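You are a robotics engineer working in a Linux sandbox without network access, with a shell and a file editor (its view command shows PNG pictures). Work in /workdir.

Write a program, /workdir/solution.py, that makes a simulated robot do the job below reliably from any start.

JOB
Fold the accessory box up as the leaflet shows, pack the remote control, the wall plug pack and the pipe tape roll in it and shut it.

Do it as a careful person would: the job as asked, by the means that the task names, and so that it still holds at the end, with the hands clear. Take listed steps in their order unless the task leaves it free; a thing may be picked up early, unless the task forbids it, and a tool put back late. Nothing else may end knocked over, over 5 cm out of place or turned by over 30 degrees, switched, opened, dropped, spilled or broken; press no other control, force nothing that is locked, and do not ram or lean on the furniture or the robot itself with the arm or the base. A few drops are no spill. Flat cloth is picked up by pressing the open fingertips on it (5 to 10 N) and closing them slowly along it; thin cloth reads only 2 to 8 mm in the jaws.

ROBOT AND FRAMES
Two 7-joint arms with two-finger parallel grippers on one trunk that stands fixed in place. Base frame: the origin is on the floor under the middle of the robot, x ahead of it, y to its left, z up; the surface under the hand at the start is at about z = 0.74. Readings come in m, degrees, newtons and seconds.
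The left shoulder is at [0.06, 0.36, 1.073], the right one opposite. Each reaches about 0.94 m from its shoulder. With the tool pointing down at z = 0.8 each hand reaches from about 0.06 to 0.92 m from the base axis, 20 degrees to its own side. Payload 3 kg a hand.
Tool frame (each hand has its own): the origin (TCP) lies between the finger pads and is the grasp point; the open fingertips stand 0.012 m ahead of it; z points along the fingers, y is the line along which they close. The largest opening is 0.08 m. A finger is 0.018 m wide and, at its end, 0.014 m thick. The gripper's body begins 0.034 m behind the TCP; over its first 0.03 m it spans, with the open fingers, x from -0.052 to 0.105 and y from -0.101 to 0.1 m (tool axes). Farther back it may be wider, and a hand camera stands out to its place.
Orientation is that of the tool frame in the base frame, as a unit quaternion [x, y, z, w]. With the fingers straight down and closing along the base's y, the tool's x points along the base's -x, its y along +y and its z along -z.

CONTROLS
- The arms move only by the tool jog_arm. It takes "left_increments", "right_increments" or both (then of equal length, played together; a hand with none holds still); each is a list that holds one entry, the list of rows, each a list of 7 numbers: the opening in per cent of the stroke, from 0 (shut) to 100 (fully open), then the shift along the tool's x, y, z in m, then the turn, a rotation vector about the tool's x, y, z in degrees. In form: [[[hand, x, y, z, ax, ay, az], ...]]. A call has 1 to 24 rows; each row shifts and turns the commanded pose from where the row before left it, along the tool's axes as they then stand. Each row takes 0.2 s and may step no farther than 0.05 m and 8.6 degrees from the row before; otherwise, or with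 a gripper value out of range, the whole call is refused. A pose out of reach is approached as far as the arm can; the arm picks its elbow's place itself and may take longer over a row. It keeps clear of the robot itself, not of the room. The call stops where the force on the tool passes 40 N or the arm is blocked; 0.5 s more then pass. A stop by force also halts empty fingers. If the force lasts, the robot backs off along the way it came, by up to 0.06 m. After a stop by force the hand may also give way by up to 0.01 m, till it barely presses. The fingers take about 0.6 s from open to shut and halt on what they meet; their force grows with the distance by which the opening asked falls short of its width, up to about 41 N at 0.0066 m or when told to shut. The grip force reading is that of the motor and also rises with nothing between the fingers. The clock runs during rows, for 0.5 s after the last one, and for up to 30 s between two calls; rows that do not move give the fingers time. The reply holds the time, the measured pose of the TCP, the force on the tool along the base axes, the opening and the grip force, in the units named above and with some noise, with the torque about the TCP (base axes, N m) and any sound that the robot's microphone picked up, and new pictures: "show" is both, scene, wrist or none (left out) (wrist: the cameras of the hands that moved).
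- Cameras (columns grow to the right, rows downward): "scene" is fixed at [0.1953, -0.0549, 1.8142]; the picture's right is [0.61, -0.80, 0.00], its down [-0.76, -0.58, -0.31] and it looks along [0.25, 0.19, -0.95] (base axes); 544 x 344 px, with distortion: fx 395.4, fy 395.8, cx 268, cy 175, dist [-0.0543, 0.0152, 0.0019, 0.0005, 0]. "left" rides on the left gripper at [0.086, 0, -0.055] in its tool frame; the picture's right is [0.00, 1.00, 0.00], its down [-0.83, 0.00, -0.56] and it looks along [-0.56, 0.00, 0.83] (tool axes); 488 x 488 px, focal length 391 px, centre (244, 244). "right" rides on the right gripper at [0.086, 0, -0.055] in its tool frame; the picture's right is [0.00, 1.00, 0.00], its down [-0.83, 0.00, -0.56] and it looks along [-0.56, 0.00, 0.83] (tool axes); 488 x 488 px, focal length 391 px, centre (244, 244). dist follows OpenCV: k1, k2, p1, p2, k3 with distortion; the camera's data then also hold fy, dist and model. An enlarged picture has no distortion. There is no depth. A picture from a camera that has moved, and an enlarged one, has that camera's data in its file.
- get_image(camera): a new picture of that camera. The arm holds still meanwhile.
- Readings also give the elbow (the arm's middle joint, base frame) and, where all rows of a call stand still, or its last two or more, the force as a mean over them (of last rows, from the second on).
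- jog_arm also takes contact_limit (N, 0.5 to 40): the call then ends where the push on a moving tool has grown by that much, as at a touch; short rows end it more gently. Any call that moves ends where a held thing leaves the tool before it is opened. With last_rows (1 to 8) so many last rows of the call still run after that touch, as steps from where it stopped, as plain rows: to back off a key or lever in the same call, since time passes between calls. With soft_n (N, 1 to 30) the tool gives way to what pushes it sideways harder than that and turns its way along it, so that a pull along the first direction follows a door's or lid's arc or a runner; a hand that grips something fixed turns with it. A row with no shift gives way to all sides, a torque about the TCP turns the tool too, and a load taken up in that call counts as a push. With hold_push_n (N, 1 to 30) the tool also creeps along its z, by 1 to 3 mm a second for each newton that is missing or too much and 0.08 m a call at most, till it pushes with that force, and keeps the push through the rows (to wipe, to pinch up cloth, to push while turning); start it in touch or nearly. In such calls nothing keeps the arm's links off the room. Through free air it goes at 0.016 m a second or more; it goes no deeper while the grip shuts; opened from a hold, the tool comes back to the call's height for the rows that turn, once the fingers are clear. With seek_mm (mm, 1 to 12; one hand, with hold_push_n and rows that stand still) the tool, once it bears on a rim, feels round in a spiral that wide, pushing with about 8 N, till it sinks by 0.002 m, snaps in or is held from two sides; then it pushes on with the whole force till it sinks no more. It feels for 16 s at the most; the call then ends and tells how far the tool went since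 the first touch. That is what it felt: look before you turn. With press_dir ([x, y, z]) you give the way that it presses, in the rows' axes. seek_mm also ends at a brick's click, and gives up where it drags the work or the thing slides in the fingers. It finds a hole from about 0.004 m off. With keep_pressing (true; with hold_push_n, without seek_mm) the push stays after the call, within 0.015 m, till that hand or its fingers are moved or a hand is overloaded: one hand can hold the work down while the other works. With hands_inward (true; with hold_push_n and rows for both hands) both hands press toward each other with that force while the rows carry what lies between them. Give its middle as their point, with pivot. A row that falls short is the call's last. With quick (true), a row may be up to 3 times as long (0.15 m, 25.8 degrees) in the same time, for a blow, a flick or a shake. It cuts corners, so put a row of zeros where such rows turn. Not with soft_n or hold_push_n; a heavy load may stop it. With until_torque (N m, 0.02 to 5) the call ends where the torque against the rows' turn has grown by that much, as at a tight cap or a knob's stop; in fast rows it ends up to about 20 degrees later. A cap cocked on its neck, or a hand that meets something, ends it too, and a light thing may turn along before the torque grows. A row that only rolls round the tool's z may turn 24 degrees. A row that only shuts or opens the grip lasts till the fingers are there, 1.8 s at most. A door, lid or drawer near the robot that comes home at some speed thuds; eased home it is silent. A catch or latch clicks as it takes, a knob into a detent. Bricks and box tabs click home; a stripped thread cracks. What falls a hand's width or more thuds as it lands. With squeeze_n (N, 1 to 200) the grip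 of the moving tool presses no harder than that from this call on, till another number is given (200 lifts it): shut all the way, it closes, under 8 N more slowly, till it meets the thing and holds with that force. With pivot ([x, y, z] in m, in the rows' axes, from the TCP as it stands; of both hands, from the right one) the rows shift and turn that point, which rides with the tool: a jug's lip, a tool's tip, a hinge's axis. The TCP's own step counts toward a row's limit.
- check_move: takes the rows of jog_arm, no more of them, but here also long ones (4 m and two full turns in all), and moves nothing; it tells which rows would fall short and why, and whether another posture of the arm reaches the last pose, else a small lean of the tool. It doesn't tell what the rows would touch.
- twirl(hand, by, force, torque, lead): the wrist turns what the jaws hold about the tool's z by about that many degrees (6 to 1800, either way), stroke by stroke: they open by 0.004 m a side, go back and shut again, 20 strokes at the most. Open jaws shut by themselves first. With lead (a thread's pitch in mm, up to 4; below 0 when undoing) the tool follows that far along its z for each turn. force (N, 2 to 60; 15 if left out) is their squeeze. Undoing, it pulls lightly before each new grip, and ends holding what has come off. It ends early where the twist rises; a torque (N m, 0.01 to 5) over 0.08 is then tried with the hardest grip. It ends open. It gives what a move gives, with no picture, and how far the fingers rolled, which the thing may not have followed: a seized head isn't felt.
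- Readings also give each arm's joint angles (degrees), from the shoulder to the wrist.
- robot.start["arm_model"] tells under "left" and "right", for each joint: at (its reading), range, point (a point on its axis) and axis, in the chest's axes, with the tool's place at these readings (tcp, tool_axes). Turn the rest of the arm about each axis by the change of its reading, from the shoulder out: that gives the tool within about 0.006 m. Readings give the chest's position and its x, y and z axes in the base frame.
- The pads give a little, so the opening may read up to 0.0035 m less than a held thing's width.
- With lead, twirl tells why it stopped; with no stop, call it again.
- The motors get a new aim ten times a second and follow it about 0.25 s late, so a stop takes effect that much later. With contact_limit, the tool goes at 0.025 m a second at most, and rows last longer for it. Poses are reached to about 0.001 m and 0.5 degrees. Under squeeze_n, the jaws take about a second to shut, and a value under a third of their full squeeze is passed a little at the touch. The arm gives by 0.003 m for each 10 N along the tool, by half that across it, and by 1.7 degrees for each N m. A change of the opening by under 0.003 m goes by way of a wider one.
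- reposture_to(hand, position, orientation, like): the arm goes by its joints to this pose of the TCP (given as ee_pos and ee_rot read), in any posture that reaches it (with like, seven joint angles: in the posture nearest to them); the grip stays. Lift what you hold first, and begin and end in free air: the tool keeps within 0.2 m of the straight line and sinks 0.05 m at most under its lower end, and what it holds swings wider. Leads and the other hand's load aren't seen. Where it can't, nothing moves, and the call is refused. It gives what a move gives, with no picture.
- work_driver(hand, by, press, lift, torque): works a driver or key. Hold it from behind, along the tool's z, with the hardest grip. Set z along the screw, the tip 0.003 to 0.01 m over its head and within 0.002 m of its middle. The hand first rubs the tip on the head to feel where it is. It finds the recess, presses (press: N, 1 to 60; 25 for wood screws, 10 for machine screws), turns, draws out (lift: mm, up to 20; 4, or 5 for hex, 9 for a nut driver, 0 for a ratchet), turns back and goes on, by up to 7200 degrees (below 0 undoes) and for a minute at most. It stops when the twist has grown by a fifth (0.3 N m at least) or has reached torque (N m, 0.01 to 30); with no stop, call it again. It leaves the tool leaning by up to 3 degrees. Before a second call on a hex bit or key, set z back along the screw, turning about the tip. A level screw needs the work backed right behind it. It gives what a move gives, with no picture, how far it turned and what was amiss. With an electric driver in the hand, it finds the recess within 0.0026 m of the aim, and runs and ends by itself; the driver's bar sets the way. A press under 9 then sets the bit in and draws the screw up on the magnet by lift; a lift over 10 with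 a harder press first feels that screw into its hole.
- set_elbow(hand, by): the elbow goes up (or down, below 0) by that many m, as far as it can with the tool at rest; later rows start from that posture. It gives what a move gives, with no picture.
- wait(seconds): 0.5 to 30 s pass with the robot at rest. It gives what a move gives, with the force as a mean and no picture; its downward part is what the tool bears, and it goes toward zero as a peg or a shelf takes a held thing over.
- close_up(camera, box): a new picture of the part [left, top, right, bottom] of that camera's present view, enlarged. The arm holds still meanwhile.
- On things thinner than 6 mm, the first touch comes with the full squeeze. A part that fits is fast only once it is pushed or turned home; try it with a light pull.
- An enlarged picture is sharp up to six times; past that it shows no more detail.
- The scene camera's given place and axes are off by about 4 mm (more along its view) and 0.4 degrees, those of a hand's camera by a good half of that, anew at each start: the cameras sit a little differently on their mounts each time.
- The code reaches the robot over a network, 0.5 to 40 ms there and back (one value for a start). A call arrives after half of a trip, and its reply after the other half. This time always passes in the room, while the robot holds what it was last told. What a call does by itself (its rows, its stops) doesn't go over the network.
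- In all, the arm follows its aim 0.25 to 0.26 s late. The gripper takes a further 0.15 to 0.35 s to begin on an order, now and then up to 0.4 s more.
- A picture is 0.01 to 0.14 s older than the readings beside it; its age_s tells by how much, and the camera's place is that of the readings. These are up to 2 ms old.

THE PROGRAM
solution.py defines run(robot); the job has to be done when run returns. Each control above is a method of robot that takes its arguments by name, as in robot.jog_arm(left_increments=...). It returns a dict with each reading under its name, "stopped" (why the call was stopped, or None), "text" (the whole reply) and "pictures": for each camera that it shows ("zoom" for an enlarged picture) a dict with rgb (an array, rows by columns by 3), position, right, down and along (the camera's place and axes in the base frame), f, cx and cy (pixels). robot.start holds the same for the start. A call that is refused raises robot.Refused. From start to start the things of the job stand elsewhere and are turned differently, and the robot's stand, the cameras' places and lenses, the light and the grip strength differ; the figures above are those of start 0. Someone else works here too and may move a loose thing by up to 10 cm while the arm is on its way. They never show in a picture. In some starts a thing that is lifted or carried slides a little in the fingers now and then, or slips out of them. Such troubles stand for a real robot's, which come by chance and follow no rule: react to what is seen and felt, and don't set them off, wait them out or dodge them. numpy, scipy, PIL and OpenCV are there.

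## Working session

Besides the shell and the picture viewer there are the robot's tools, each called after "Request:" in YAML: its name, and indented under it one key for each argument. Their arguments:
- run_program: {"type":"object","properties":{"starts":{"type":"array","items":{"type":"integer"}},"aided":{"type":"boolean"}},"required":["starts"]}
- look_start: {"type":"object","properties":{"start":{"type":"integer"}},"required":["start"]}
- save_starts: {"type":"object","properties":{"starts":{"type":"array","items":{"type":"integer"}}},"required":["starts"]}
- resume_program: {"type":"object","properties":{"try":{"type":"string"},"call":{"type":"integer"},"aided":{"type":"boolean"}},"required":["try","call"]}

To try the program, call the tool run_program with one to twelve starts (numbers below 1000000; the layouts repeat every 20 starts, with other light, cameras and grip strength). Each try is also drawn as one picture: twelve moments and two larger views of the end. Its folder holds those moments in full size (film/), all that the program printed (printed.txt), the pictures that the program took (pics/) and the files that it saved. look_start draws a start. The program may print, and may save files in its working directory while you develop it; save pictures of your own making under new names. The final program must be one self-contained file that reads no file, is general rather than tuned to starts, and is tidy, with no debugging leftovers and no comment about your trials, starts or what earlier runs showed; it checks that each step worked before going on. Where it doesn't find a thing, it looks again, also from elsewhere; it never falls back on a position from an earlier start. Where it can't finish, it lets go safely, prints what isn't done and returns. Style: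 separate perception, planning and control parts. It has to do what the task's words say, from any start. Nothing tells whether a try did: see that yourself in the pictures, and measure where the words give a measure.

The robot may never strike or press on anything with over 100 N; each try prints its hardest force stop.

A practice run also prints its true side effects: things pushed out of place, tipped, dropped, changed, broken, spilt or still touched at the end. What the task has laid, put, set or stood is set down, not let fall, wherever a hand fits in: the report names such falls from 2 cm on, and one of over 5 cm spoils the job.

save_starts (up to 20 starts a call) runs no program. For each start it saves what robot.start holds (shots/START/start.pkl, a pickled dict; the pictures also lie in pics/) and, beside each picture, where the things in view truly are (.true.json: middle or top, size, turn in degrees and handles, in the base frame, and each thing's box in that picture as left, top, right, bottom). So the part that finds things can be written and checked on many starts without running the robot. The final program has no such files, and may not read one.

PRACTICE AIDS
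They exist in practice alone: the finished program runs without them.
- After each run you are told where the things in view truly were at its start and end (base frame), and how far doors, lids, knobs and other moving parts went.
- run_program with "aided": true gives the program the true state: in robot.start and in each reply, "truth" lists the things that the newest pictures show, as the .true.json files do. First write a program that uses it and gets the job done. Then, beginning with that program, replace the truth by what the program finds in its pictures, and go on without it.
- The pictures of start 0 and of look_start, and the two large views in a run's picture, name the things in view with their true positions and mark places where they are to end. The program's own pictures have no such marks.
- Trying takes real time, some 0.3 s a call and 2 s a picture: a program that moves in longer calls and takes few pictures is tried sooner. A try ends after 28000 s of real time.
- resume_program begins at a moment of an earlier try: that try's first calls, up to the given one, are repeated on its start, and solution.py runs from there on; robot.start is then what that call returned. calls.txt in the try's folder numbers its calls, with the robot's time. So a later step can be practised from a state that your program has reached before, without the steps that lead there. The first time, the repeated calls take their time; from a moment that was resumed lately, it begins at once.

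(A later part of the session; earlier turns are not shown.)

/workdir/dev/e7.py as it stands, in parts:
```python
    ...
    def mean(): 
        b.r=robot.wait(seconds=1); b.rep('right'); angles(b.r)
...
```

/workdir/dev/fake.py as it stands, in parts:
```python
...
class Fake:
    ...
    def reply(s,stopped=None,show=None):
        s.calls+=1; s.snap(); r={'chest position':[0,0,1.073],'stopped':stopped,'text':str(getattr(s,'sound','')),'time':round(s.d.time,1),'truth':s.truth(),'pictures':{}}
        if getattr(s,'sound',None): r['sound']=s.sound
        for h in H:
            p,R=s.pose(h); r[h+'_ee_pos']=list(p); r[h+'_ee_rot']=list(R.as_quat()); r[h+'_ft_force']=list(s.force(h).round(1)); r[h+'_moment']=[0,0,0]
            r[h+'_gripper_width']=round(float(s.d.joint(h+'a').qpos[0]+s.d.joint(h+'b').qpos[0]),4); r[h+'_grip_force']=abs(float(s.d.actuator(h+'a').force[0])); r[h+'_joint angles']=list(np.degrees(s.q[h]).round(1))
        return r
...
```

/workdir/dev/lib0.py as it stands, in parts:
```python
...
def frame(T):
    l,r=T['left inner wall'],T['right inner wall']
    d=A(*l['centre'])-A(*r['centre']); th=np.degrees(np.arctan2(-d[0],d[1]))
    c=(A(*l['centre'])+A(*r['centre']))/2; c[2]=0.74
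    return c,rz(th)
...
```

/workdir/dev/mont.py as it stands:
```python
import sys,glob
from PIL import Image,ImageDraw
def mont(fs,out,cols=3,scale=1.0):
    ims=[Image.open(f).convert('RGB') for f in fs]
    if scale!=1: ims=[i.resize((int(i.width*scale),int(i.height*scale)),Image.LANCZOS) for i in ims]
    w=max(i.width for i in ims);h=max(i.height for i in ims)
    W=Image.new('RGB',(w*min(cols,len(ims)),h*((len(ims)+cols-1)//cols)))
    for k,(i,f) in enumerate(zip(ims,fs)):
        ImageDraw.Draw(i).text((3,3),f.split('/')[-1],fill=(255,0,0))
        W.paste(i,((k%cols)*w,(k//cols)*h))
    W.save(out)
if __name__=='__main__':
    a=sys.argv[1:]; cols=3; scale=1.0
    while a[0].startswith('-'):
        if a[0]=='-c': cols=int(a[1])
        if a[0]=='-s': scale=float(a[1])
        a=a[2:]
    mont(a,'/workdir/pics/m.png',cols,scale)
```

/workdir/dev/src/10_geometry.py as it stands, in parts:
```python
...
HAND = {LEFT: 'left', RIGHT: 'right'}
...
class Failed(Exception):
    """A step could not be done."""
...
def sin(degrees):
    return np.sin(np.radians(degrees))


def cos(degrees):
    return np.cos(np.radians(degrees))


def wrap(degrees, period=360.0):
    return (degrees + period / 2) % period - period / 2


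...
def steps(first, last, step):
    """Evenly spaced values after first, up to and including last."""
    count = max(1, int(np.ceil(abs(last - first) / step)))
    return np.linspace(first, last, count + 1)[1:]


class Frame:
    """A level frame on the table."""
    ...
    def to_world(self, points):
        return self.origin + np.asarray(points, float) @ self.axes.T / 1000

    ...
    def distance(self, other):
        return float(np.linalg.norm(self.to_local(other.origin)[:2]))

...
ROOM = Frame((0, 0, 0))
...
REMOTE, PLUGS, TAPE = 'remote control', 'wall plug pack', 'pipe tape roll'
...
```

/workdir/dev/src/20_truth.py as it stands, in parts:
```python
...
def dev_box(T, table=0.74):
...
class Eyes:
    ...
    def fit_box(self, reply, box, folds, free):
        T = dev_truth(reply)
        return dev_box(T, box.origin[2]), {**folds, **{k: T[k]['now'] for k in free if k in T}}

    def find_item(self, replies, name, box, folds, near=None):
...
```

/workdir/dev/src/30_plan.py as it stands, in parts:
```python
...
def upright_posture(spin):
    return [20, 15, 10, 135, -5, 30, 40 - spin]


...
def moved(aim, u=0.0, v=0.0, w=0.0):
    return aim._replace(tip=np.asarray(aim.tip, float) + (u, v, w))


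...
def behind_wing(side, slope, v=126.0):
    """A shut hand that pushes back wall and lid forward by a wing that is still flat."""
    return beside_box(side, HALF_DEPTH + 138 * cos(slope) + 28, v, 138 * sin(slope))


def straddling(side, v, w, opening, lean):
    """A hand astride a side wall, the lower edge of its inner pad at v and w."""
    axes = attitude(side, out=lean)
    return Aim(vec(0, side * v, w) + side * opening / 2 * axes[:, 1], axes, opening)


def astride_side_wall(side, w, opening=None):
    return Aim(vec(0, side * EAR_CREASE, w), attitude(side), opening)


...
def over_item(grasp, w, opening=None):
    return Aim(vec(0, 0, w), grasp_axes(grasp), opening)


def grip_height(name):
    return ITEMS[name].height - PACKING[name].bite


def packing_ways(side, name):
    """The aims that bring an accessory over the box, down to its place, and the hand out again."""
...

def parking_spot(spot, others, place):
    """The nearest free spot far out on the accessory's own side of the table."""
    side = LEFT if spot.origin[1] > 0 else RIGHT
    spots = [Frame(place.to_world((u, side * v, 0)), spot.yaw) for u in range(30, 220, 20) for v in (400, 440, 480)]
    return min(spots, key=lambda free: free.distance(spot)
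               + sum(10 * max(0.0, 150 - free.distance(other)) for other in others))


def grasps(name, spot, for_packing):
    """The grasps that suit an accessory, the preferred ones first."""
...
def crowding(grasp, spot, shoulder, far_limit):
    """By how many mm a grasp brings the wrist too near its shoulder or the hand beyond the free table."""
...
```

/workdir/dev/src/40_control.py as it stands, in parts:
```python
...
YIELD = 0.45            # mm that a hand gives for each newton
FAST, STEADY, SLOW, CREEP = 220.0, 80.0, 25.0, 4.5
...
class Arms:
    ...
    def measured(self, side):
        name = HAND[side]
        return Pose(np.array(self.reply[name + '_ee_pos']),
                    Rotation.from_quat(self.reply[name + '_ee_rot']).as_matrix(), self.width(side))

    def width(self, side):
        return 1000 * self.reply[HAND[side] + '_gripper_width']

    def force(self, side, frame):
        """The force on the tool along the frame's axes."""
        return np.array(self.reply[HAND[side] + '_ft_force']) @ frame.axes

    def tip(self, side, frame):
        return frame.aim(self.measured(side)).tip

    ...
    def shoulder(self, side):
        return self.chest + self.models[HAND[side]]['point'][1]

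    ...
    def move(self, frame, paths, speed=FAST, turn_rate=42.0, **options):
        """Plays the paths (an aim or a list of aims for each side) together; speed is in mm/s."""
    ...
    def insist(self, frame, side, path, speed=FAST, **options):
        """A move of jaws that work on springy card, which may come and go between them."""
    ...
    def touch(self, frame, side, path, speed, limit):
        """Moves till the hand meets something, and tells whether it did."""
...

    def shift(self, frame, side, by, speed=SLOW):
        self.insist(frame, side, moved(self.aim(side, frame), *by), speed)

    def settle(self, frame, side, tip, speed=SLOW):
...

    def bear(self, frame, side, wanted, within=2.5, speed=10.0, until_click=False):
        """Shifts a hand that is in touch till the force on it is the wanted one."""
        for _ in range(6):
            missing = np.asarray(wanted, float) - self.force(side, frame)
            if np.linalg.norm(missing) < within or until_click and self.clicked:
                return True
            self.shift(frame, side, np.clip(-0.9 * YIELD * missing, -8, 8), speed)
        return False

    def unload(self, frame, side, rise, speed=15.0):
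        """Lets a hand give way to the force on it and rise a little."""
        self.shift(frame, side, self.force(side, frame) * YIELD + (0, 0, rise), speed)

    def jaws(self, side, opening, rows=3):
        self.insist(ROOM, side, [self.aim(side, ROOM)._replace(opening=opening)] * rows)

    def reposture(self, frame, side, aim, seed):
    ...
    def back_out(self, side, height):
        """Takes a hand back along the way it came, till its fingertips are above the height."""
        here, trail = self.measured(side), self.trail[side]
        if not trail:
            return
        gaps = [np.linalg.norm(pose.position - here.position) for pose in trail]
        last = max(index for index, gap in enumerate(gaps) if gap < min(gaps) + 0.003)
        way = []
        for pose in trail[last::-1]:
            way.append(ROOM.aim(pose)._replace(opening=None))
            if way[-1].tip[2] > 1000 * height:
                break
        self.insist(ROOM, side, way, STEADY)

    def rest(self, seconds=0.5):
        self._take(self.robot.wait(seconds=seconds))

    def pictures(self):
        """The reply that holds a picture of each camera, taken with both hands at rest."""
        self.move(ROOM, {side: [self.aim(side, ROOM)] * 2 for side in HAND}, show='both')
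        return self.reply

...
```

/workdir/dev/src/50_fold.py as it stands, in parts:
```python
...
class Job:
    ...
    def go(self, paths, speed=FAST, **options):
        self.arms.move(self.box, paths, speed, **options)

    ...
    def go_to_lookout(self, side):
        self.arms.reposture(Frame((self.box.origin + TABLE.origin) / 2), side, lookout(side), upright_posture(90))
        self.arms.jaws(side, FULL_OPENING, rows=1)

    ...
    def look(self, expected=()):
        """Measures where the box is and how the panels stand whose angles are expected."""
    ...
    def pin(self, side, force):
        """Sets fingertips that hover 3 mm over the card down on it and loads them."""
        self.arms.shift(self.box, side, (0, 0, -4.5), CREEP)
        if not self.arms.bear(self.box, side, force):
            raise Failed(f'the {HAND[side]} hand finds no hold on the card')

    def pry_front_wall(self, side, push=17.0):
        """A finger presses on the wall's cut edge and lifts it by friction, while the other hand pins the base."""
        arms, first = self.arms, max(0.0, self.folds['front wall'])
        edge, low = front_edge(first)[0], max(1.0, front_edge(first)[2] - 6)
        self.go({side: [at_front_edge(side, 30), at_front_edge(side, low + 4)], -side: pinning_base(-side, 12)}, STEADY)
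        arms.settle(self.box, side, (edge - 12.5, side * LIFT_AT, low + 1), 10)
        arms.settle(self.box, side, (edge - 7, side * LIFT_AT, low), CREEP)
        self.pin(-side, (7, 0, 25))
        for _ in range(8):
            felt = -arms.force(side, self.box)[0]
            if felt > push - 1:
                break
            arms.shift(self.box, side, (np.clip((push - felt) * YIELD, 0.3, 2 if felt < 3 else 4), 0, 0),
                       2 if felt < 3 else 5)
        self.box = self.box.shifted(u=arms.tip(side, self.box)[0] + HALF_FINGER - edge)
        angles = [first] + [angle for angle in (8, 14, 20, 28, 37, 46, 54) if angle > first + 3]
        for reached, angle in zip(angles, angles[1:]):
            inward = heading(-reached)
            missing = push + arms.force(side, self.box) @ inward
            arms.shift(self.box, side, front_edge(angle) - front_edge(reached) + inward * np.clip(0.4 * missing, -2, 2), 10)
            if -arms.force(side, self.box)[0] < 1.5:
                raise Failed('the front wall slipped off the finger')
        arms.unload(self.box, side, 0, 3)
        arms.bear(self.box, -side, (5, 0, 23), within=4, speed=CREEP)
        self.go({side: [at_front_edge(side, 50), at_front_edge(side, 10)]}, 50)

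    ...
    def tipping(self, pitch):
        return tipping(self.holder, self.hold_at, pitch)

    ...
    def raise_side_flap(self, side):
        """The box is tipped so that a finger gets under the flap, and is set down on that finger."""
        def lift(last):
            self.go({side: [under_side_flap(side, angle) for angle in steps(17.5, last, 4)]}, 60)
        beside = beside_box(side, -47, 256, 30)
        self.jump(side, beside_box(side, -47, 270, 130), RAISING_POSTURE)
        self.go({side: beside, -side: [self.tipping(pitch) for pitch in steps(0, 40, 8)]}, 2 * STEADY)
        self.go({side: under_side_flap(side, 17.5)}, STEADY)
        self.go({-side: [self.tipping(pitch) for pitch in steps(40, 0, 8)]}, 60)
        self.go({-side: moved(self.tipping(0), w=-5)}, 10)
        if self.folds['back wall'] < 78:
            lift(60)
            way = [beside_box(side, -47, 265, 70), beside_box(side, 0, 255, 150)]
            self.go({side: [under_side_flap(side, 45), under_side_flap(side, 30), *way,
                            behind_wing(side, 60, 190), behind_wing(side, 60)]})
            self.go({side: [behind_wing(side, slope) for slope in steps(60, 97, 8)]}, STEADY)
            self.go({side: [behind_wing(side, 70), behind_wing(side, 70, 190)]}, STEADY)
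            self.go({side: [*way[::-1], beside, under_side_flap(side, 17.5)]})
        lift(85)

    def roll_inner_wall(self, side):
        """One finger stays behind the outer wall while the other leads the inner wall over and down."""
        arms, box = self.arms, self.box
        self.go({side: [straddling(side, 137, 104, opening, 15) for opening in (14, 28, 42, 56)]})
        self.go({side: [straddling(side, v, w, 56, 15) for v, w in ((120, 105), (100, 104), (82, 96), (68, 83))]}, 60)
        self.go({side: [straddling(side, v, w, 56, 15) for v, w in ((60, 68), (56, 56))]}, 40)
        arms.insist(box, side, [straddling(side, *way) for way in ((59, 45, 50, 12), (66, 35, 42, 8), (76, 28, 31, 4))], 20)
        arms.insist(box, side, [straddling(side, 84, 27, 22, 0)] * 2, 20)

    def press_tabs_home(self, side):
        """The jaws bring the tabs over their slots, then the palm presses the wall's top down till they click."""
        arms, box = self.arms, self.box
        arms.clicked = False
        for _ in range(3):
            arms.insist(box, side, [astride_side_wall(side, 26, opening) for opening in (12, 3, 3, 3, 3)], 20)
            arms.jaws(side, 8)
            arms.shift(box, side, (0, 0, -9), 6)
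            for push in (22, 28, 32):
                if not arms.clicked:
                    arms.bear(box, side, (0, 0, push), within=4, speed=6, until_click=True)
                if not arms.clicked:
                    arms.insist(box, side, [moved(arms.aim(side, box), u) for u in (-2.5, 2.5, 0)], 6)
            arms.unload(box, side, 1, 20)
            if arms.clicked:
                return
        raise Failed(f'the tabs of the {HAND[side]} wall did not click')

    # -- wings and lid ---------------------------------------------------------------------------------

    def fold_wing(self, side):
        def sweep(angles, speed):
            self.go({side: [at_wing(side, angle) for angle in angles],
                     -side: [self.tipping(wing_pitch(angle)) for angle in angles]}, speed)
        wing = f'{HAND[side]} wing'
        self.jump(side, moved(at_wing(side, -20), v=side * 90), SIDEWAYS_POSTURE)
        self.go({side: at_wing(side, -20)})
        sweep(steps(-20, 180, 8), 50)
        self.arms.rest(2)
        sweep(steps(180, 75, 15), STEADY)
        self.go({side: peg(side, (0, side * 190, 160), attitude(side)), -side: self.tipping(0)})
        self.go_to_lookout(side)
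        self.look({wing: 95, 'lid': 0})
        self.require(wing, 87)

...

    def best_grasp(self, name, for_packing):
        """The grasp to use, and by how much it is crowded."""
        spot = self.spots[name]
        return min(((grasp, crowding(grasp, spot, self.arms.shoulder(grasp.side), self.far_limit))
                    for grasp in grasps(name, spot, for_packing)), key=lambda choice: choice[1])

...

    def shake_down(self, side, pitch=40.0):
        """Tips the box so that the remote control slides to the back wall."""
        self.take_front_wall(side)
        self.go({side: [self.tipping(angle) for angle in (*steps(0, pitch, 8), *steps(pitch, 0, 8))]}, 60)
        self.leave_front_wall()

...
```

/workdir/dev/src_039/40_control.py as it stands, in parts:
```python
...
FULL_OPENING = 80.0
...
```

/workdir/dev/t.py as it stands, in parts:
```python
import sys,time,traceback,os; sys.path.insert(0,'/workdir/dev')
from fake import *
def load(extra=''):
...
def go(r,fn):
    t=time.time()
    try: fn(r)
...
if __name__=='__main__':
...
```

```bash
cd /workdir/dev
python - <<'E'
p='src/40_control.py'; s=open(p).read()
s=s.replace("""        return np.array(self.reply[HAND[side] + '_ft_force']) @ frame.axes
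""","""        name = HAND[side]
        return np.array(self.reply.get(name + '_mean force', self.reply[name + '_ft_force'])) @ frame.axes
""")
s=s.replace("""    def shift(self, frame, side, by, speed=SLOW):
        self.insist(frame, side, moved(self.aim(side, frame), *by), speed)
""","""    def shift(self, frame, side, by, speed=SLOW, pause=0):
        \"\"\"Shifts a hand; over a pause of so many rows the force on it is read as a mean.\"\"\"
        self.insist(frame, side, [moved(self.aim(side, frame), *by)] * (1 + pause), speed)
""")
s=s.replace("""    def bear(self, frame, side, wanted, within=2.5, speed=10.0, until_click=False):
        \"\"\"Shifts a hand that is in touch till the force on it is the wanted one.\"\"\"
        for _ in range(6):
            missing = np.asarray(wanted, float) - self.force(side, frame)
            if np.linalg.norm(missing) < within or until_click and self.clicked:
                return True
            self.shift(frame, side, np.clip(-0.9 * YIELD * missing, -8, 8), speed)
        return False
""","""    def bear(self, frame, side, wanted, within=3.0, speed=10.0, until_click=False):
        \"\"\"Shifts a hand that is in touch till the force on it is the wanted one.\"\"\"
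        for _ in range(5):
            missing = np.asarray(wanted, float) - self.force(side, frame)
            if np.linalg.norm(missing) < within or until_click and self.clicked:
                return
            self.shift(frame, side, np.clip(-0.75 * YIELD * missing, -8, 8), speed, pause=3)
""")
s=s.replace("""        \"\"\"Takes a hand back along the way it came, till its fingertips are above the height.\"\"\"""","""        \"\"\"Takes a hand back along the way it came, never downward, till its fingertips are above the height.\"\"\"""")
s=s.replace("""        way = []
        for pose in trail[last::-1]:
            way.append(ROOM.aim(pose)._replace(opening=None))
            if way[-1].tip[2] > 1000 * height:
                break
        self.insist(ROOM, side, way, STEADY)
""","""        way = [moved(ROOM.aim(here)._replace(opening=None), w=2)]
        for pose in trail[last::-1]:
            aim = ROOM.aim(pose)._replace(opening=None)
            way.append(moved(aim, w=max(0.0, way[-1].tip[2] - aim.tip[2])))
            if way[-1].tip[2] > 1000 * height:
                break
        self.insist(ROOM, side, way, STEADY)
""")
open(p,'w').write(s)

p='src/50_fold.py'; s=open(p).read()
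s=s.replace("""        if not self.arms.bear(self.box, side, force):
            raise""","""        self.arms.bear(self.box, side, force)
        if self.arms.force(side, self.box)[2] < 0.7 * force[2]:
            raise""")
s=s.replace("""                       2 if felt < 3 else 5)
""","""                       2 if felt < 3 else 5, pause=3)
""")
s=s.replace("""inward * np.clip(0.4 * missing, -2, 2), 10)""","""inward * np.clip(0.4 * missing, -2, 2),
                       10, pause=3)""")
s=s.replace("""        self.go({-side: moved(self.tipping(0), w=-5)}, 10)
""","""        self.arms.bear(self.box, -side, (0, 0, 11), within=4)
""")
s=s.replace("""            self.go({side: [behind_wing(side, slope) for slope in steps(60, 97, 8)]}, STEADY)
""","""            self.go({side: [behind_wing(side, slope) for slope in steps(60, 99, 8)]}, STEADY)
            self.arms.rest(3)
""")
s=s.replace("""        arms.insist(box, side, [straddling(side, *way) for way in""","""        arms.bear(box, -side, (0, 0, 3))
        arms.insist(box, side, [straddling(side, *way) for way in""")
old=s[s.index("    def press_tabs_home"):s.index("    # -- wings and lid")]
new='''    def press_tabs_home(self, side):
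        """The jaws bring the tabs over their slots, then the palm presses the wall's top down till they click."""
        arms, box = self.arms, self.box
        arms.clicked = False
        for opening in (8.3, 9.0, 8.3, 9.5, 8.0, 9.0):
            try:
                self.squeeze_side_wall(side)
                arms.jaws(side, opening)
                arms.shift(box, side, (0, 0, -8), 6, pause=3)
                for push in (20, 27, 32):
                    if not arms.clicked:
                        arms.bear(box, side, (0, 0, push), within=4, speed=5, until_click=True)
                    if not arms.clicked:
                        arms.insist(box, side, [moved(arms.aim(side, box), u) for u in (-2.5, 2.5, 0, 0, 0)], 6)
                    if arms.tip(side, box)[2] < 22 and push > 20:
                        break
            except Stopped:
                arms.insist(box, -side, self.tipping(0), 10)
            arms.unload(box, side, 1, 20)
            if arms.clicked:
                return
        raise Failed(f'the tabs of the {HAND[side]} wall did not click')

    def squeeze_side_wall(self, side):
        """Shuts the jaws on the doubled wall; rising eases its tabs over the floor."""
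        arms = self.arms
        arms.insist(self.box, side, [astride_side_wall(side, 26, opening) for opening in (12, 3, 0, 0, 0)], 20)
        for w in (28, 30, 31):
            if arms.width(side) > 10:
                arms.insist(self.box, side, [astride_side_wall(side, w, 0)] * 5, 10)
        if not 7 < arms.width(side) < 12:
            raise Failed(f'the {HAND[side]} inner wall is not between the jaws')

'''
s=s.replace(old,new)
old=s[s.index("    def best_grasp"):s.index("    def shake_down")]
new='''    def best_grasp(self, name, spot, for_packing):
        """The grasp to use, and by how much it is crowded."""
        return min(((grasp, crowding(grasp, spot, self.arms.shoulder(grasp.side), self.far_limit))
                    for grasp in grasps(name, spot, for_packing)), key=lambda choice: choice[1])

    def pick_up(self, name, for_packing):
        """Lifts an accessory clear of the table; gives the grasp and the frame that it is meant in."""
        arms = self.arms
        for _ in range(6):
            planned = self.spots[name]
            grasp, _ = self.best_grasp(name, planned, for_packing)
            side, level = grasp.side, Frame(planned.origin)
            arms.reposture(level, side, over_item(grasp, 130), upright_posture(grasp.spin))
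            arms.move(level, {side: over_item(grasp, 70, FULL_OPENING)})
            spot = self.spots[name] = self.eyes.find_item([arms.pictures()], name, self.box, self.folds, planned)
            if spot.distance(planned) < 15 and abs(wrap(spot.yaw - planned.yaw, 180)) < 10:
                level = Frame(spot.origin, wrap(spot.yaw - planned.yaw, 180))
                if self.close_on(name, grasp, level):
                    return grasp, level
            arms.move(level, {side: [arms.aim(side, level)._replace(opening=FULL_OPENING)] * 3 + [over_item(grasp, 130)]})
        raise Failed(f'the {name} could not be picked up')

    def close_on(self, name, grasp, level):
        """Grips and lifts an accessory, and tells whether it came along."""
        arms, side = self.arms, grasp.side
        arms.move(level, {side: over_item(grasp, 36)})
        if arms.touch(level, side, over_item(grasp, grip_height(name)), SLOW, 6):
            return False
        arms.jaws(side, 0, rows=6)
        if abs(arms.width(side) - grasp.width) > 4:
            return False
        try:
            arms.move(level, {side: over_item(grasp, grip_height(name) + 14)}, 40)
            arms.move(level, {side: over_item(grasp, grip_height(name) + 30)}, STEADY)
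        except Slipped:
            return False
        self.carrier = side if abs(arms.width(side) - grasp.width) < 4 else None
        return self.carrier is not None

    def move_aside(self, name):
        """Lays an accessory down far out on its side of the table."""
        arms = self.arms
        grasp, level = self.pick_up(name, False)
        side = grasp.side
        spot = parking_spot(self.spots[name], [self.spots[other] for other in self.spots if other != name], self.place,
                            lambda free: self.best_grasp(name, free, True)[1])
        level = Frame(spot.origin, level.yaw)
        arms.move(level, {side: over_item(grasp, grip_height(name) + 30)}, 1.5 * STEADY)
        arms.move(level, {side: over_item(grasp, grip_height(name) + 10)}, STEADY)
        arms.touch(level, side, over_item(grasp, grip_height(name) - 1), 6, 3)
        arms.jaws(side, FULL_OPENING)
        self.carrier, self.spots[name] = None, spot
        arms.move(level, {side: over_item(grasp, 130)})

    def pack(self, name):
        arms = self.arms
        if self.best_grasp(name, self.spots[name], True)[1] > 0:
            self.move_aside(name)
        grasp, _ = self.pick_up(name, True)
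        side = grasp.side
        way_in, way_down, way_out = packing_ways(side, name)
        self.go({side: way_in}, 0.7 * FAST)
        self.go({side: way_down}, 50)
        arms.jaws(side, grasp.width + 5)
        self.carrier = None
        self.go({side: way_out}, 1.5 * STEADY)
        if name == REMOTE:
            self.shake_down(side)
        self.go_to_lookout(side)
        self.look()
        self.spots.pop(name)

'''
s=s.replace(old,new)
open(p,'w').write(s)

p='src/30_plan.py'; s=open(p).read()
s=s.replace('''def parking_spot(spot, others, place):
    """The nearest free spot far out on the accessory's own side of the table."""''','''def parking_spot(spot, others, place, crowded):
    """The nearest free spot far out on the accessory's own side of the table, where it is easy to grasp."""''')
s=s.replace("""key=lambda free: free.distance(spot)
""","""key=lambda free: free.distance(spot) + 10 * crowded(free)
""")
open(p,'w').write(s)
p='src/20_truth.py'; s=open(p).read()
s=s.replace("return dev_box(T, box.origin[2]), {","return dev_box(T, box.origin[2]) if 'accessory box' in T else box, {")
open(p,'w').write(s)
E
grep -n "mean" fake.py | head; sed -n '/^def grasps/,$p' src/30_plan.py | head -5; python - <<'E'
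import sys; sys.path.insert(0,'/workdir/dev')
from t import *
import json,glob
g=load()
# crowding at parking spots for each layout
for n in range(20):
    T={x['name']:x for f in glob.glob(f'/workdir/shots/{n}/pics/*.true.json') for x in (lambda j: j if isinstance(j,list) else j['things'])(json.load(open(f)))}
    if 'accessory box' not in T: continue
    box=g['Frame']([*T['accessory box']['centre'][:2],.74],T['accessory box']['yaw']+90)
    far=box.to_world(g['BLANK_CORNERS'])[:,0].max(); place=g['work_place'](box,far)
    sp={k:g['Frame']([*T[k]['centre'][:2],.74],T[k]['yaw'] if 'roll' not in k else 90) for k in g['ITEMS'] if k in T}
    def best(k,s): return min(g['crowding'](gr,s,np.array([.06,.36*gr.side,1.073]),far) for gr in g['grasps'](k,s,True))
    out=[]
    for k in sp:
        w=g['in_the_way'](k,sp[k],box,place,far); c=best(k,sp[k])
        if w or c>0:
            s=g['parking_spot'](sp[k],[sp[o] for o in sp if o!=k],place,lambda f:best(k,f)); out.append(f"{k[:3]} {'W' if w else 'c'} {np.round(sp[k].origin[:2],2)}->{np.round(s.origin[:2],2)} c{best(k,s):.0f}"); sp[k]=s
    print(n,round(far,3),'; '.join(out))
E
```

```text
30:        if len(P)==4: g=f'<geom name="{n}" class="card" type="box" pos="{f(P.mean(0))} 0" size="{f(np.ptp(P,axis=0)/2)} .0014"/>'
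def grasps(name, spot, for_packing):
    """The grasps that suit an accessory, the preferred ones first."""
    item, side = ITEMS[name], LEFT if spot.origin[1] > 0 else RIGHT

    def spin(yaw, middle):
0 0.697 rem c [0.37 0.46]->[0.49 0.48] c0; wal W [ 0.42 -0.29]->[ 0.49 -0.4 ] c0; pip W [ 0.55 -0.16]->[ 0.65 -0.4 ] c0
1 0.762 wal c [ 0.73 -0.22]->[ 0.67 -0.4 ] c0
2 0.685 pip W [ 0.6  -0.21]->[ 0.65 -0.4 ] c0
3 0.771 wal c [ 0.73 -0.28]->[ 0.67 -0.4 ] c0
4 0.66 wal W [ 0.41 -0.25]->[ 0.48 -0.4 ] c0; pip W [ 0.53 -0.16]->[ 0.64 -0.4 ] c0
5 0.749 rem c [0.37 0.35]->[0.49 0.4 ] c0; wal W [ 0.59 -0.26]->[ 0.63 -0.4 ] c0
6 0.72 
7 0.681 rem W [0.6  0.31]->[0.59 0.4 ] c0; wal c [ 0.37 -0.4 ]->[ 0.49 -0.4 ] c0; pip W [ 0.33 -0.28]->[ 0.65 -0.4 ] c0
8 0.727 rem W [0.56 0.23]->[0.55 0.4 ] c0; wal c [ 0.33 -0.37]->[ 0.49 -0.48] c0
9 0.665 rem W [0.55 0.3 ]->[0.56 0.4 ] c0; wal W [ 0.41 -0.31]->[ 0.58 -0.4 ] c0
10 0.74 
11 0.845 rem W [0.6  0.27]->[0.59 0.4 ] c0; wal W [ 0.43 -0.3 ]->[ 0.49 -0.4 ] c0; pip W [ 0.75 -0.24]->[ 0.67 -0.4 ] c0
12 0.644 wal W [ 0.53 -0.22]->[ 0.57 -0.48] c0
13 0.799 wal W [ 0.73 -0.3 ]->[ 0.67 -0.44] c0
14 0.753 rem W [0.66 0.21]->[0.67 0.4 ] c0
15 0.726 
16 0.665 rem W [0.59 0.2 ]->[0.58 0.4 ] c0; wal W [ 0.57 -0.4 ]->[ 0.56 -0.4 ] c0; pip c [ 0.32 -0.38]->[ 0.48 -0.48] c0
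17 0.738 rem W [0.34 0.29]->[0.49 0.4 ] c0; wal c [ 0.36 -0.44]->[ 0.49 -0.48] c0; pip W [ 0.41 -0.34]->[ 0.63 -0.4 ] c0
18 0.776 wal W [ 0.57 -0.29]->[ 0.57 -0.4 ] c0; pip W [ 0.72 -0.22]->[ 0.67 -0.48] c0
19 0.659 wal c [ 0.35 -0.38]->[ 0.47 -0.4 ] c0; pip c [ 0.68 -0.31]->[ 0.65 -0.4 ] c0
```

```bash
cd /workdir/dev; (python t.py 0 > /tmp/t0.txt 2>&1 &); cat > looks.py <<'E'
import pickle,glob,sys,cv2,numpy as np
def load(run): return [(f,pickle.load(open(f,'rb'))) for f in sorted(glob.glob(f'/workdir/runs/{run}/look_*.pkl'))]
def sheet(tiles,cols,out='/workdir/dev/pics/m.png'):
    h=max(t.shape[0] for t in tiles); w=max(t.shape[1] for t in tiles)
    rows=-(-len(tiles)//cols); S=np.zeros((rows*h,cols*w,3),np.uint8)
    for i,t in enumerate(tiles): S[i//cols*h:i//cols*h+t.shape[0],i%cols*w:i%cols*w+t.shape[1]]=t
    cv2.imwrite(out,S[...,::-1])
if __name__=='__main__':
    L=load(sys.argv[1])
    if len(sys.argv)==2:
        for i,(f,d) in enumerate(L): print(i,f[-7:-4],'<'.join(d['where'][:2]),d['holder'])
    else:
        T=[]
        for i in map(int,sys.argv[2:]):
            P=L[i][1]['reply']['pictures']; T+=[P[c]['rgb'] for c in('scene','left','right')]
        sheet(T,3)
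E
python looks.py 041_start7; python looks.py 041_start7 0 1 4
```

```text
0 004 survey:5<fold_front_wall:1 None
1 009 survey:9<fold_front_wall:1 None
2 012 pick_up:8<move_aside:3 None
3 024 pick_up:8<move_aside:3 None
4 037 look:3<fold_front_wall:11 None
5 069 look:3<fold_front_wall:24 None
6 096 look:3<fold_back_wall:20 -1
7 115 look:3<fold_ears:7 1
8 134 look:3<fold_ears:7 -1
9 172 look:3<fold_side_wall:9 -1
10 209 look:3<fold_side_wall:9 1
11 219 look:3<fold_wing:12 1
12 234 look:3<fold_wing:12 -1
13 251 look:3<open_lid_wide:21 None
14 254 pick_up:8<move_aside:3 None
15 266 pick_up:8<pack:4 None
16 283 look:3<pack:15 None
17 286 pick_up:8<move_aside:3 None
18 298 pick_up:8<pack:4 None
19 309 look:3<pack:15 None
20 312 pick_up:8<pack:4 None
21 323 look:3<pack:15 None
22 340 look:3<bring_lid_forward:14 None
23 359 look:3<shut_lid:21 None
```

View /workdir/dev/pics/m.png

```text
The path /workdir/dev/pics/m.png does not exist. Please provide a valid path.
```

```bash
cd /workdir/dev; ls -d pics /workdir/pics; grep -n "m.png" mont.py; mkdir -p pics; python looks.py 041_start7 0 1 4; ls -la pics/m.png
```

```text
/workdir/pics
18:    mont(a,'/workdir/pics/m.png',cols,scale)
-rw-r--r-- 1 agent agent 2451425 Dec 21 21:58 pics/m.pngls: cannot access 'pics': No such file or directory
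```

View /workdir/dev/pics/m.png

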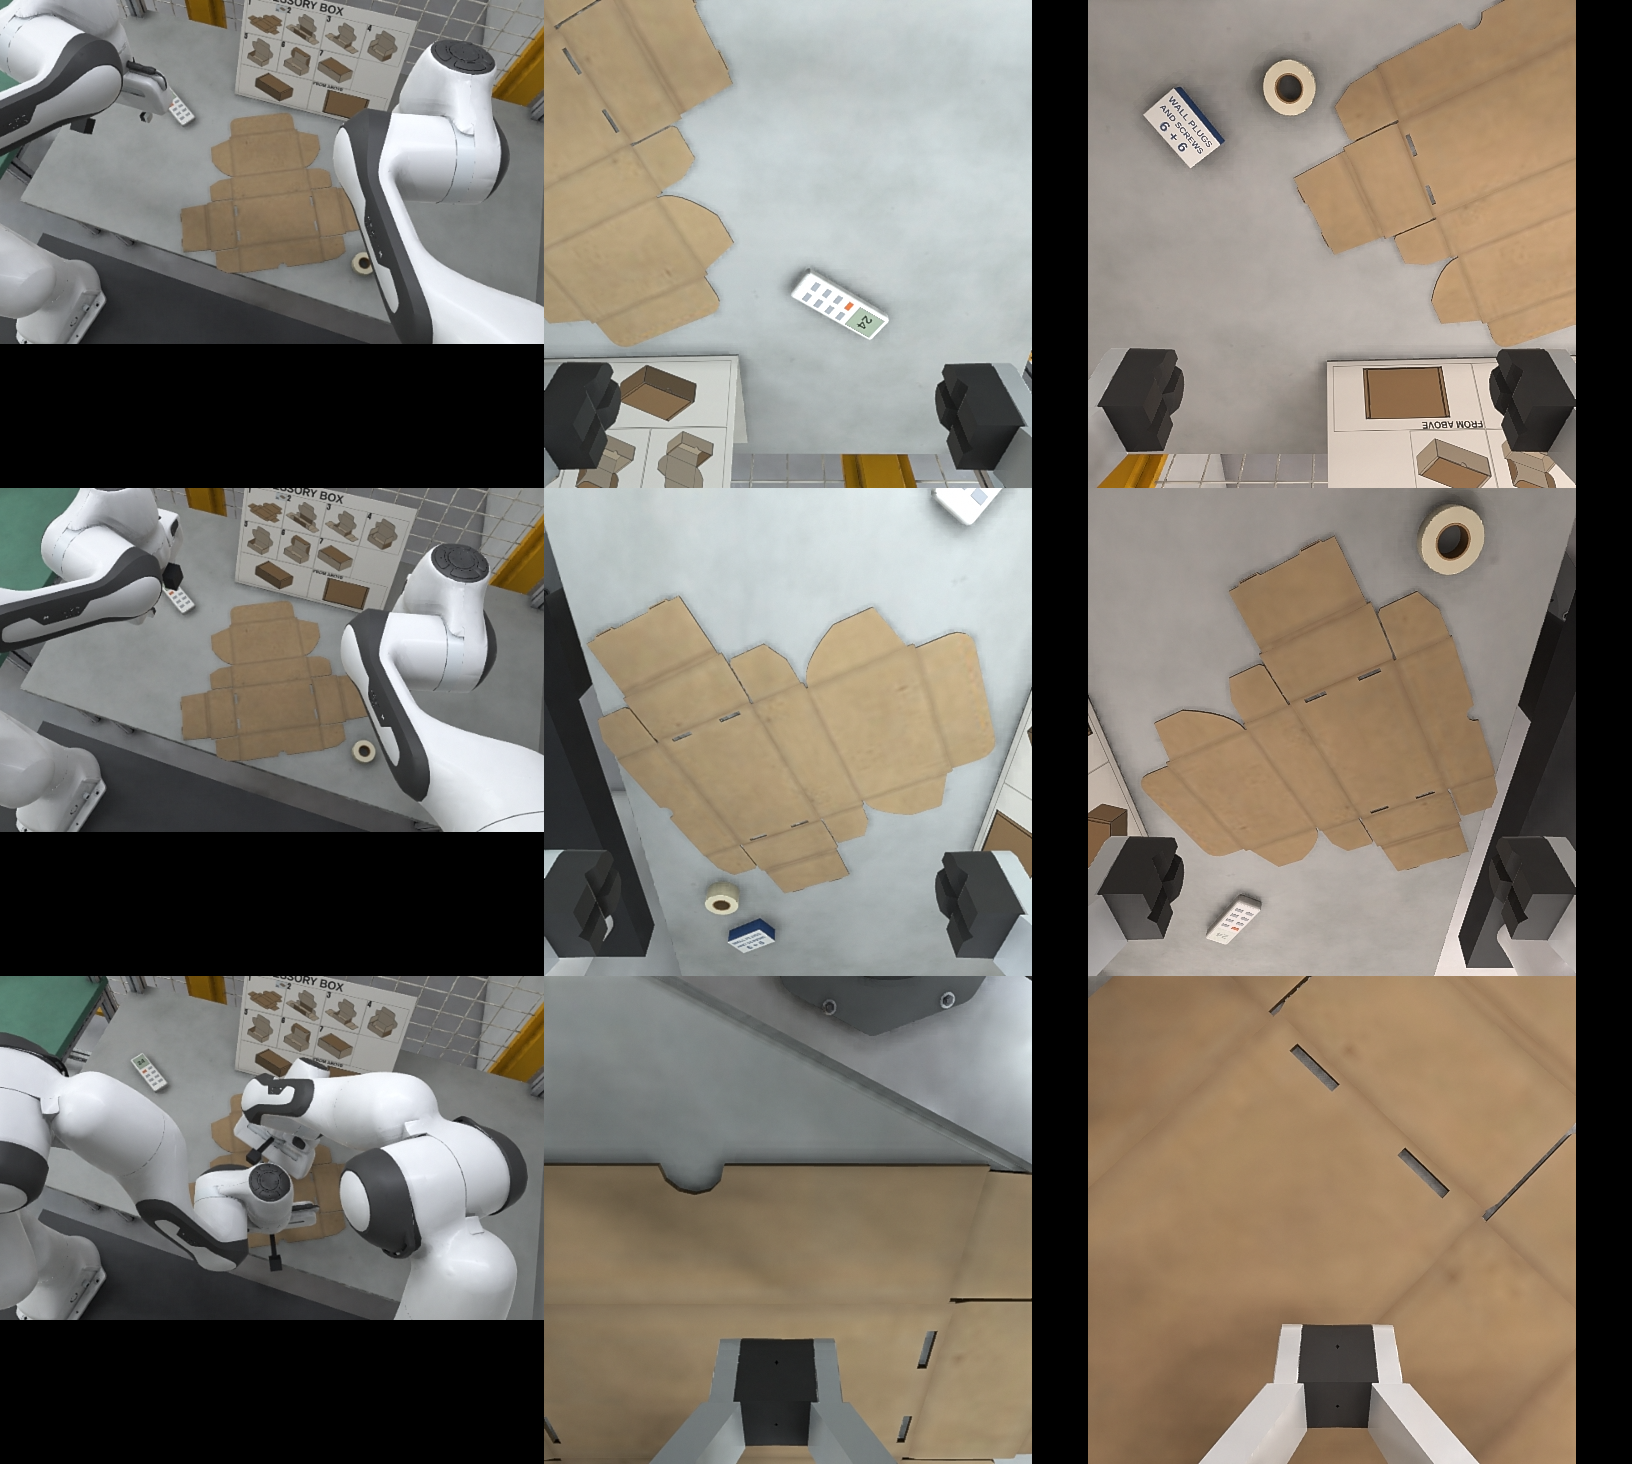

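```bash
cd /workdir/dev; python - <<'E'
from looks import *
L=load('041_start7'); T=[]
for i,c in ((5,'left'),(6,'left'),(7,'right'),(8,'left'),(9,'left'),(10,'right'),(11,'right'),(12,'left'),(13,'left'),(21,'right'),(22,'left'),(23,'right')):
    T.append(cv2.resize(L[i][1]['reply']['pictures'][c]['rgb'],None,fx=.8,fy=.8,interpolation=cv2.INTER_AREA))
sheet(T,4)
E
```

```text
(no output)
```

View /workdir/dev/pics/m.png

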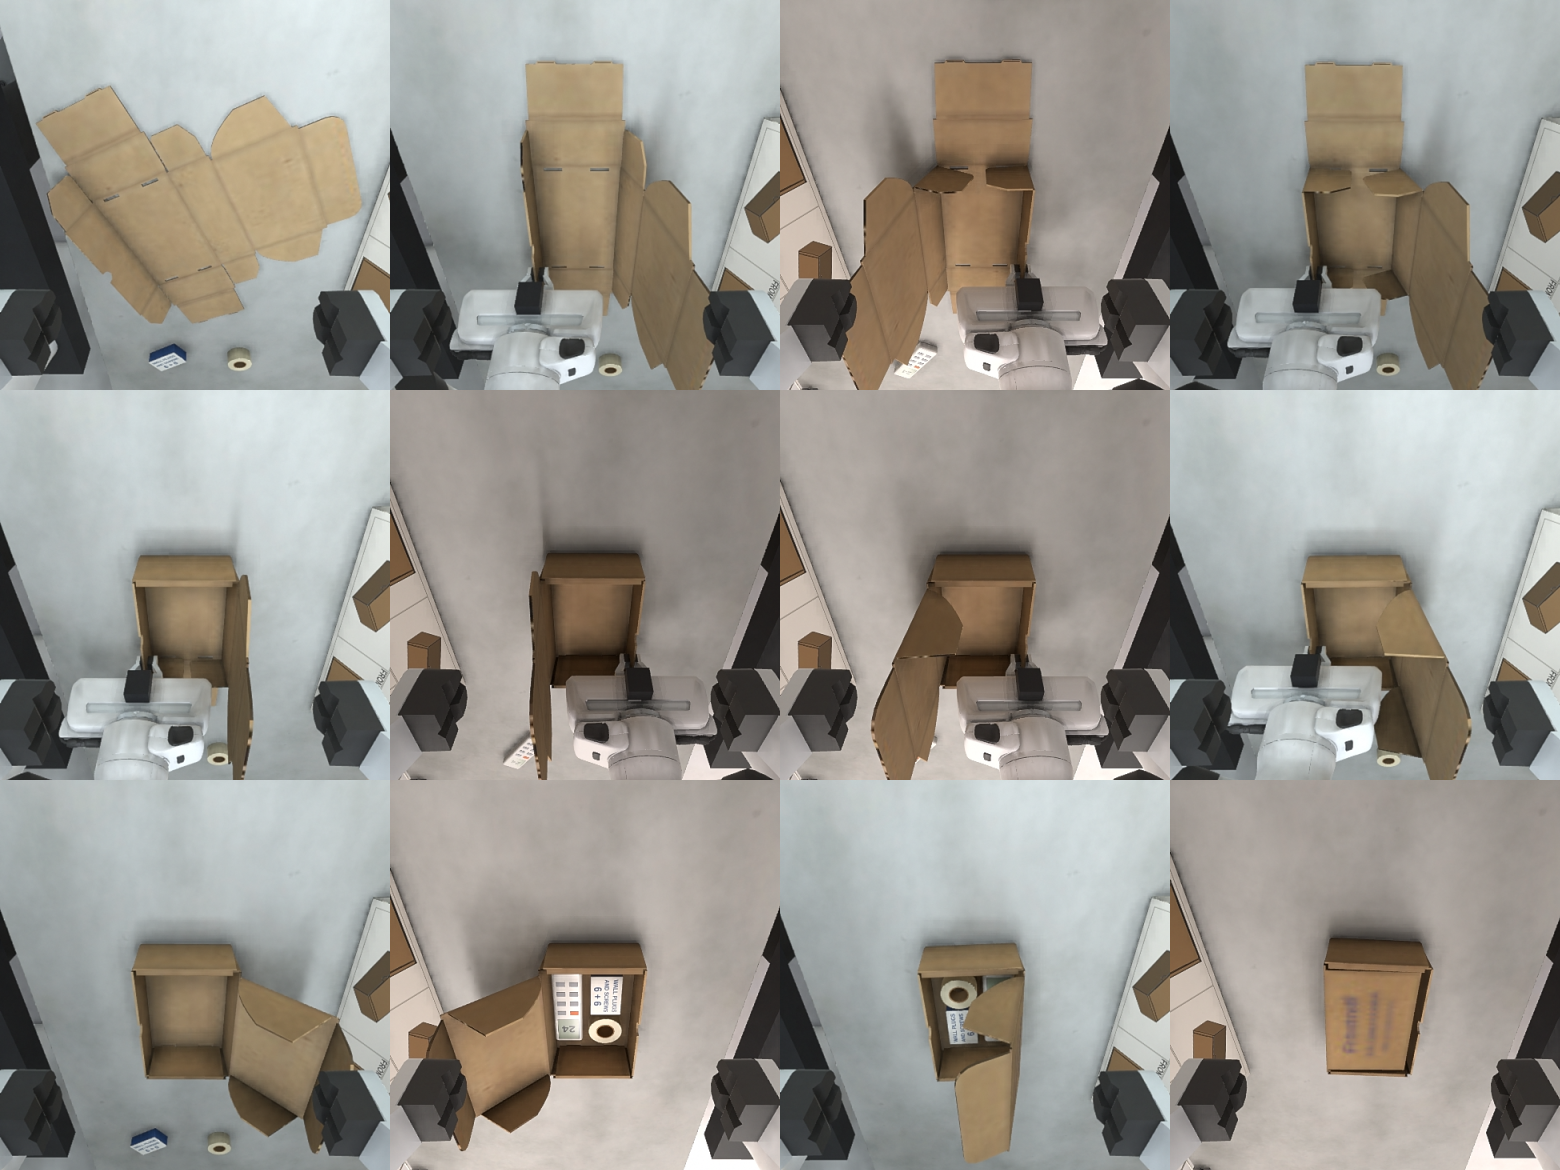

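```bash
cd /workdir/dev; tail -n 3 /tmp/t0.txt | cut -c1-150; grep '!!!' /tmp/t0.txt; cat > crops.py <<'E'
from looks import *
import glob,os
def cam(p):
    return np.array(p['position']),np.array([p['right'],p['down'],p['along']]),p['f'],p['cx'],p['cy']
def crop(p,c,yaw,h,size,res):
    o,R,f,cx,cy=cam(p); a=np.radians(yaw)
    u,v=np.meshgrid((np.arange(size[0])-(size[0]-1)/2)*res,(np.arange(size[1])-(size[1]-1)/2)*res)
    X=np.stack([c[0]+(u*np.cos(a)+v*np.sin(a))/1e3,c[1]+(u*np.sin(a)-v*np.cos(a))/1e3,np.full(u.shape,h)],-1)
    q=(X-o)@R.T; x=(f*q[...,0]/q[...,2]+cx).astype(np.float32); y=(f*q[...,1]/q[...,2]+cy).astype(np.float32)
    return cv2.remap(p['rgb'],x,y,cv2.INTER_LINEAR)
if __name__=='__main__':
    T=[]
    for run in sorted(glob.glob('/workdir/runs/04[01]_*')):
        L=load(os.path.basename(run)); d=L[0][1]; tr={x['name']:x for x in d['reply']['truth']}; row=[]
        for n,h,c,sz in (('remote control',.758,'left',(100,200)),('wall plug pack',.762,'right',(130,200)),('pipe tape roll',.765,'right',(100,200))):
            row.append(crop(d['reply']['pictures'][c],tr[n]['centre'],tr[n]['yaw'],h,sz,.8) if n in tr else np.zeros((200,sz[0],3),np.uint8))
        T.append(np.hstack(row))
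    sheet(T,4)
E
python crops.py
```

```text
 69 111.9 go_to_lookout:2<fold_front_wall:23  | r [32.5,-267.8,320.1] F[0,0,0] o80.0 q14,-24,9,143,4,61,-70
 70 112.8 look:3<fold_front_wall:24 
 71 114.1 grip_leaning_wall:9 box[0,0,2]y0 | r [-78.4,-70.0,129.5] F[0,0,0] o80.0 q11,2,42,152,8,21,-46
```

View /workdir/dev/pics/m.png

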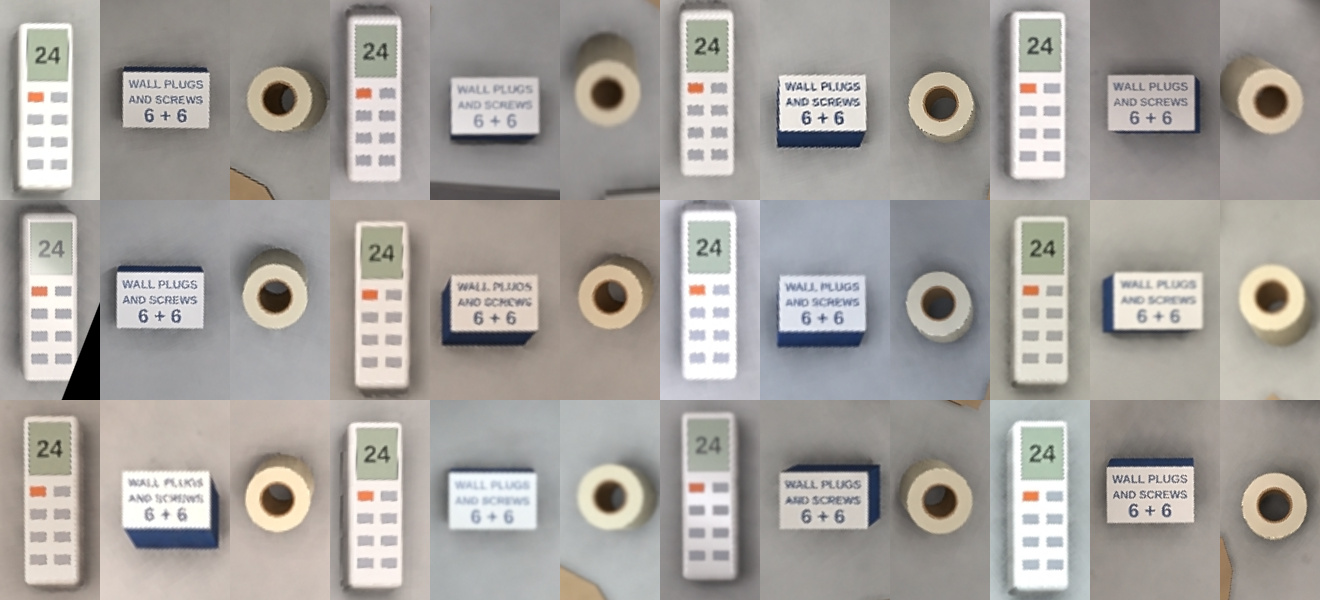

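```bash
cd /workdir/dev; python - <<'E'
from crops import *
L=load('041_start7'); T=[]
for i,n,h,c,sz in ((2,'remote control',.758,'left',(260,620)),(18,'wall plug pack',.762,'right',(400,620)),(3,'pipe tape roll',.765,'right',(300,620))):
    d=L[i][1]; tr={x['name']:x for x in d['reply']['truth']}
    im=crop(d['reply']['pictures'][c],tr[n]['centre'],tr[n]['yaw'],h,sz,.25).copy()
    for k in range(-8,9):
        x=int(sz[0]/2+k*40); y=int(sz[1]/2+k*40)
        cv2.line(im,(x,0),(x,12 if k else 30),(255,0,0),1); cv2.line(im,(0,y),(12 if k else 30,y),(255,0,0),1)
    T.append(im); print(n,tr[n]['size'])
T.append(cv2.copyMakeBorder(L[2][1]['reply']['pictures']['left']['rgb'],0,132,0,0,0))
cv2.imwrite('pics/m.png',np.hstack(T)[...,::-1])
E
```

```text
remote control [0.044, 0.135, 0.018]
wall plug pack [0.07, 0.045, 0.022]
pipe tape roll [0.052, 0.049, 0.025]
```

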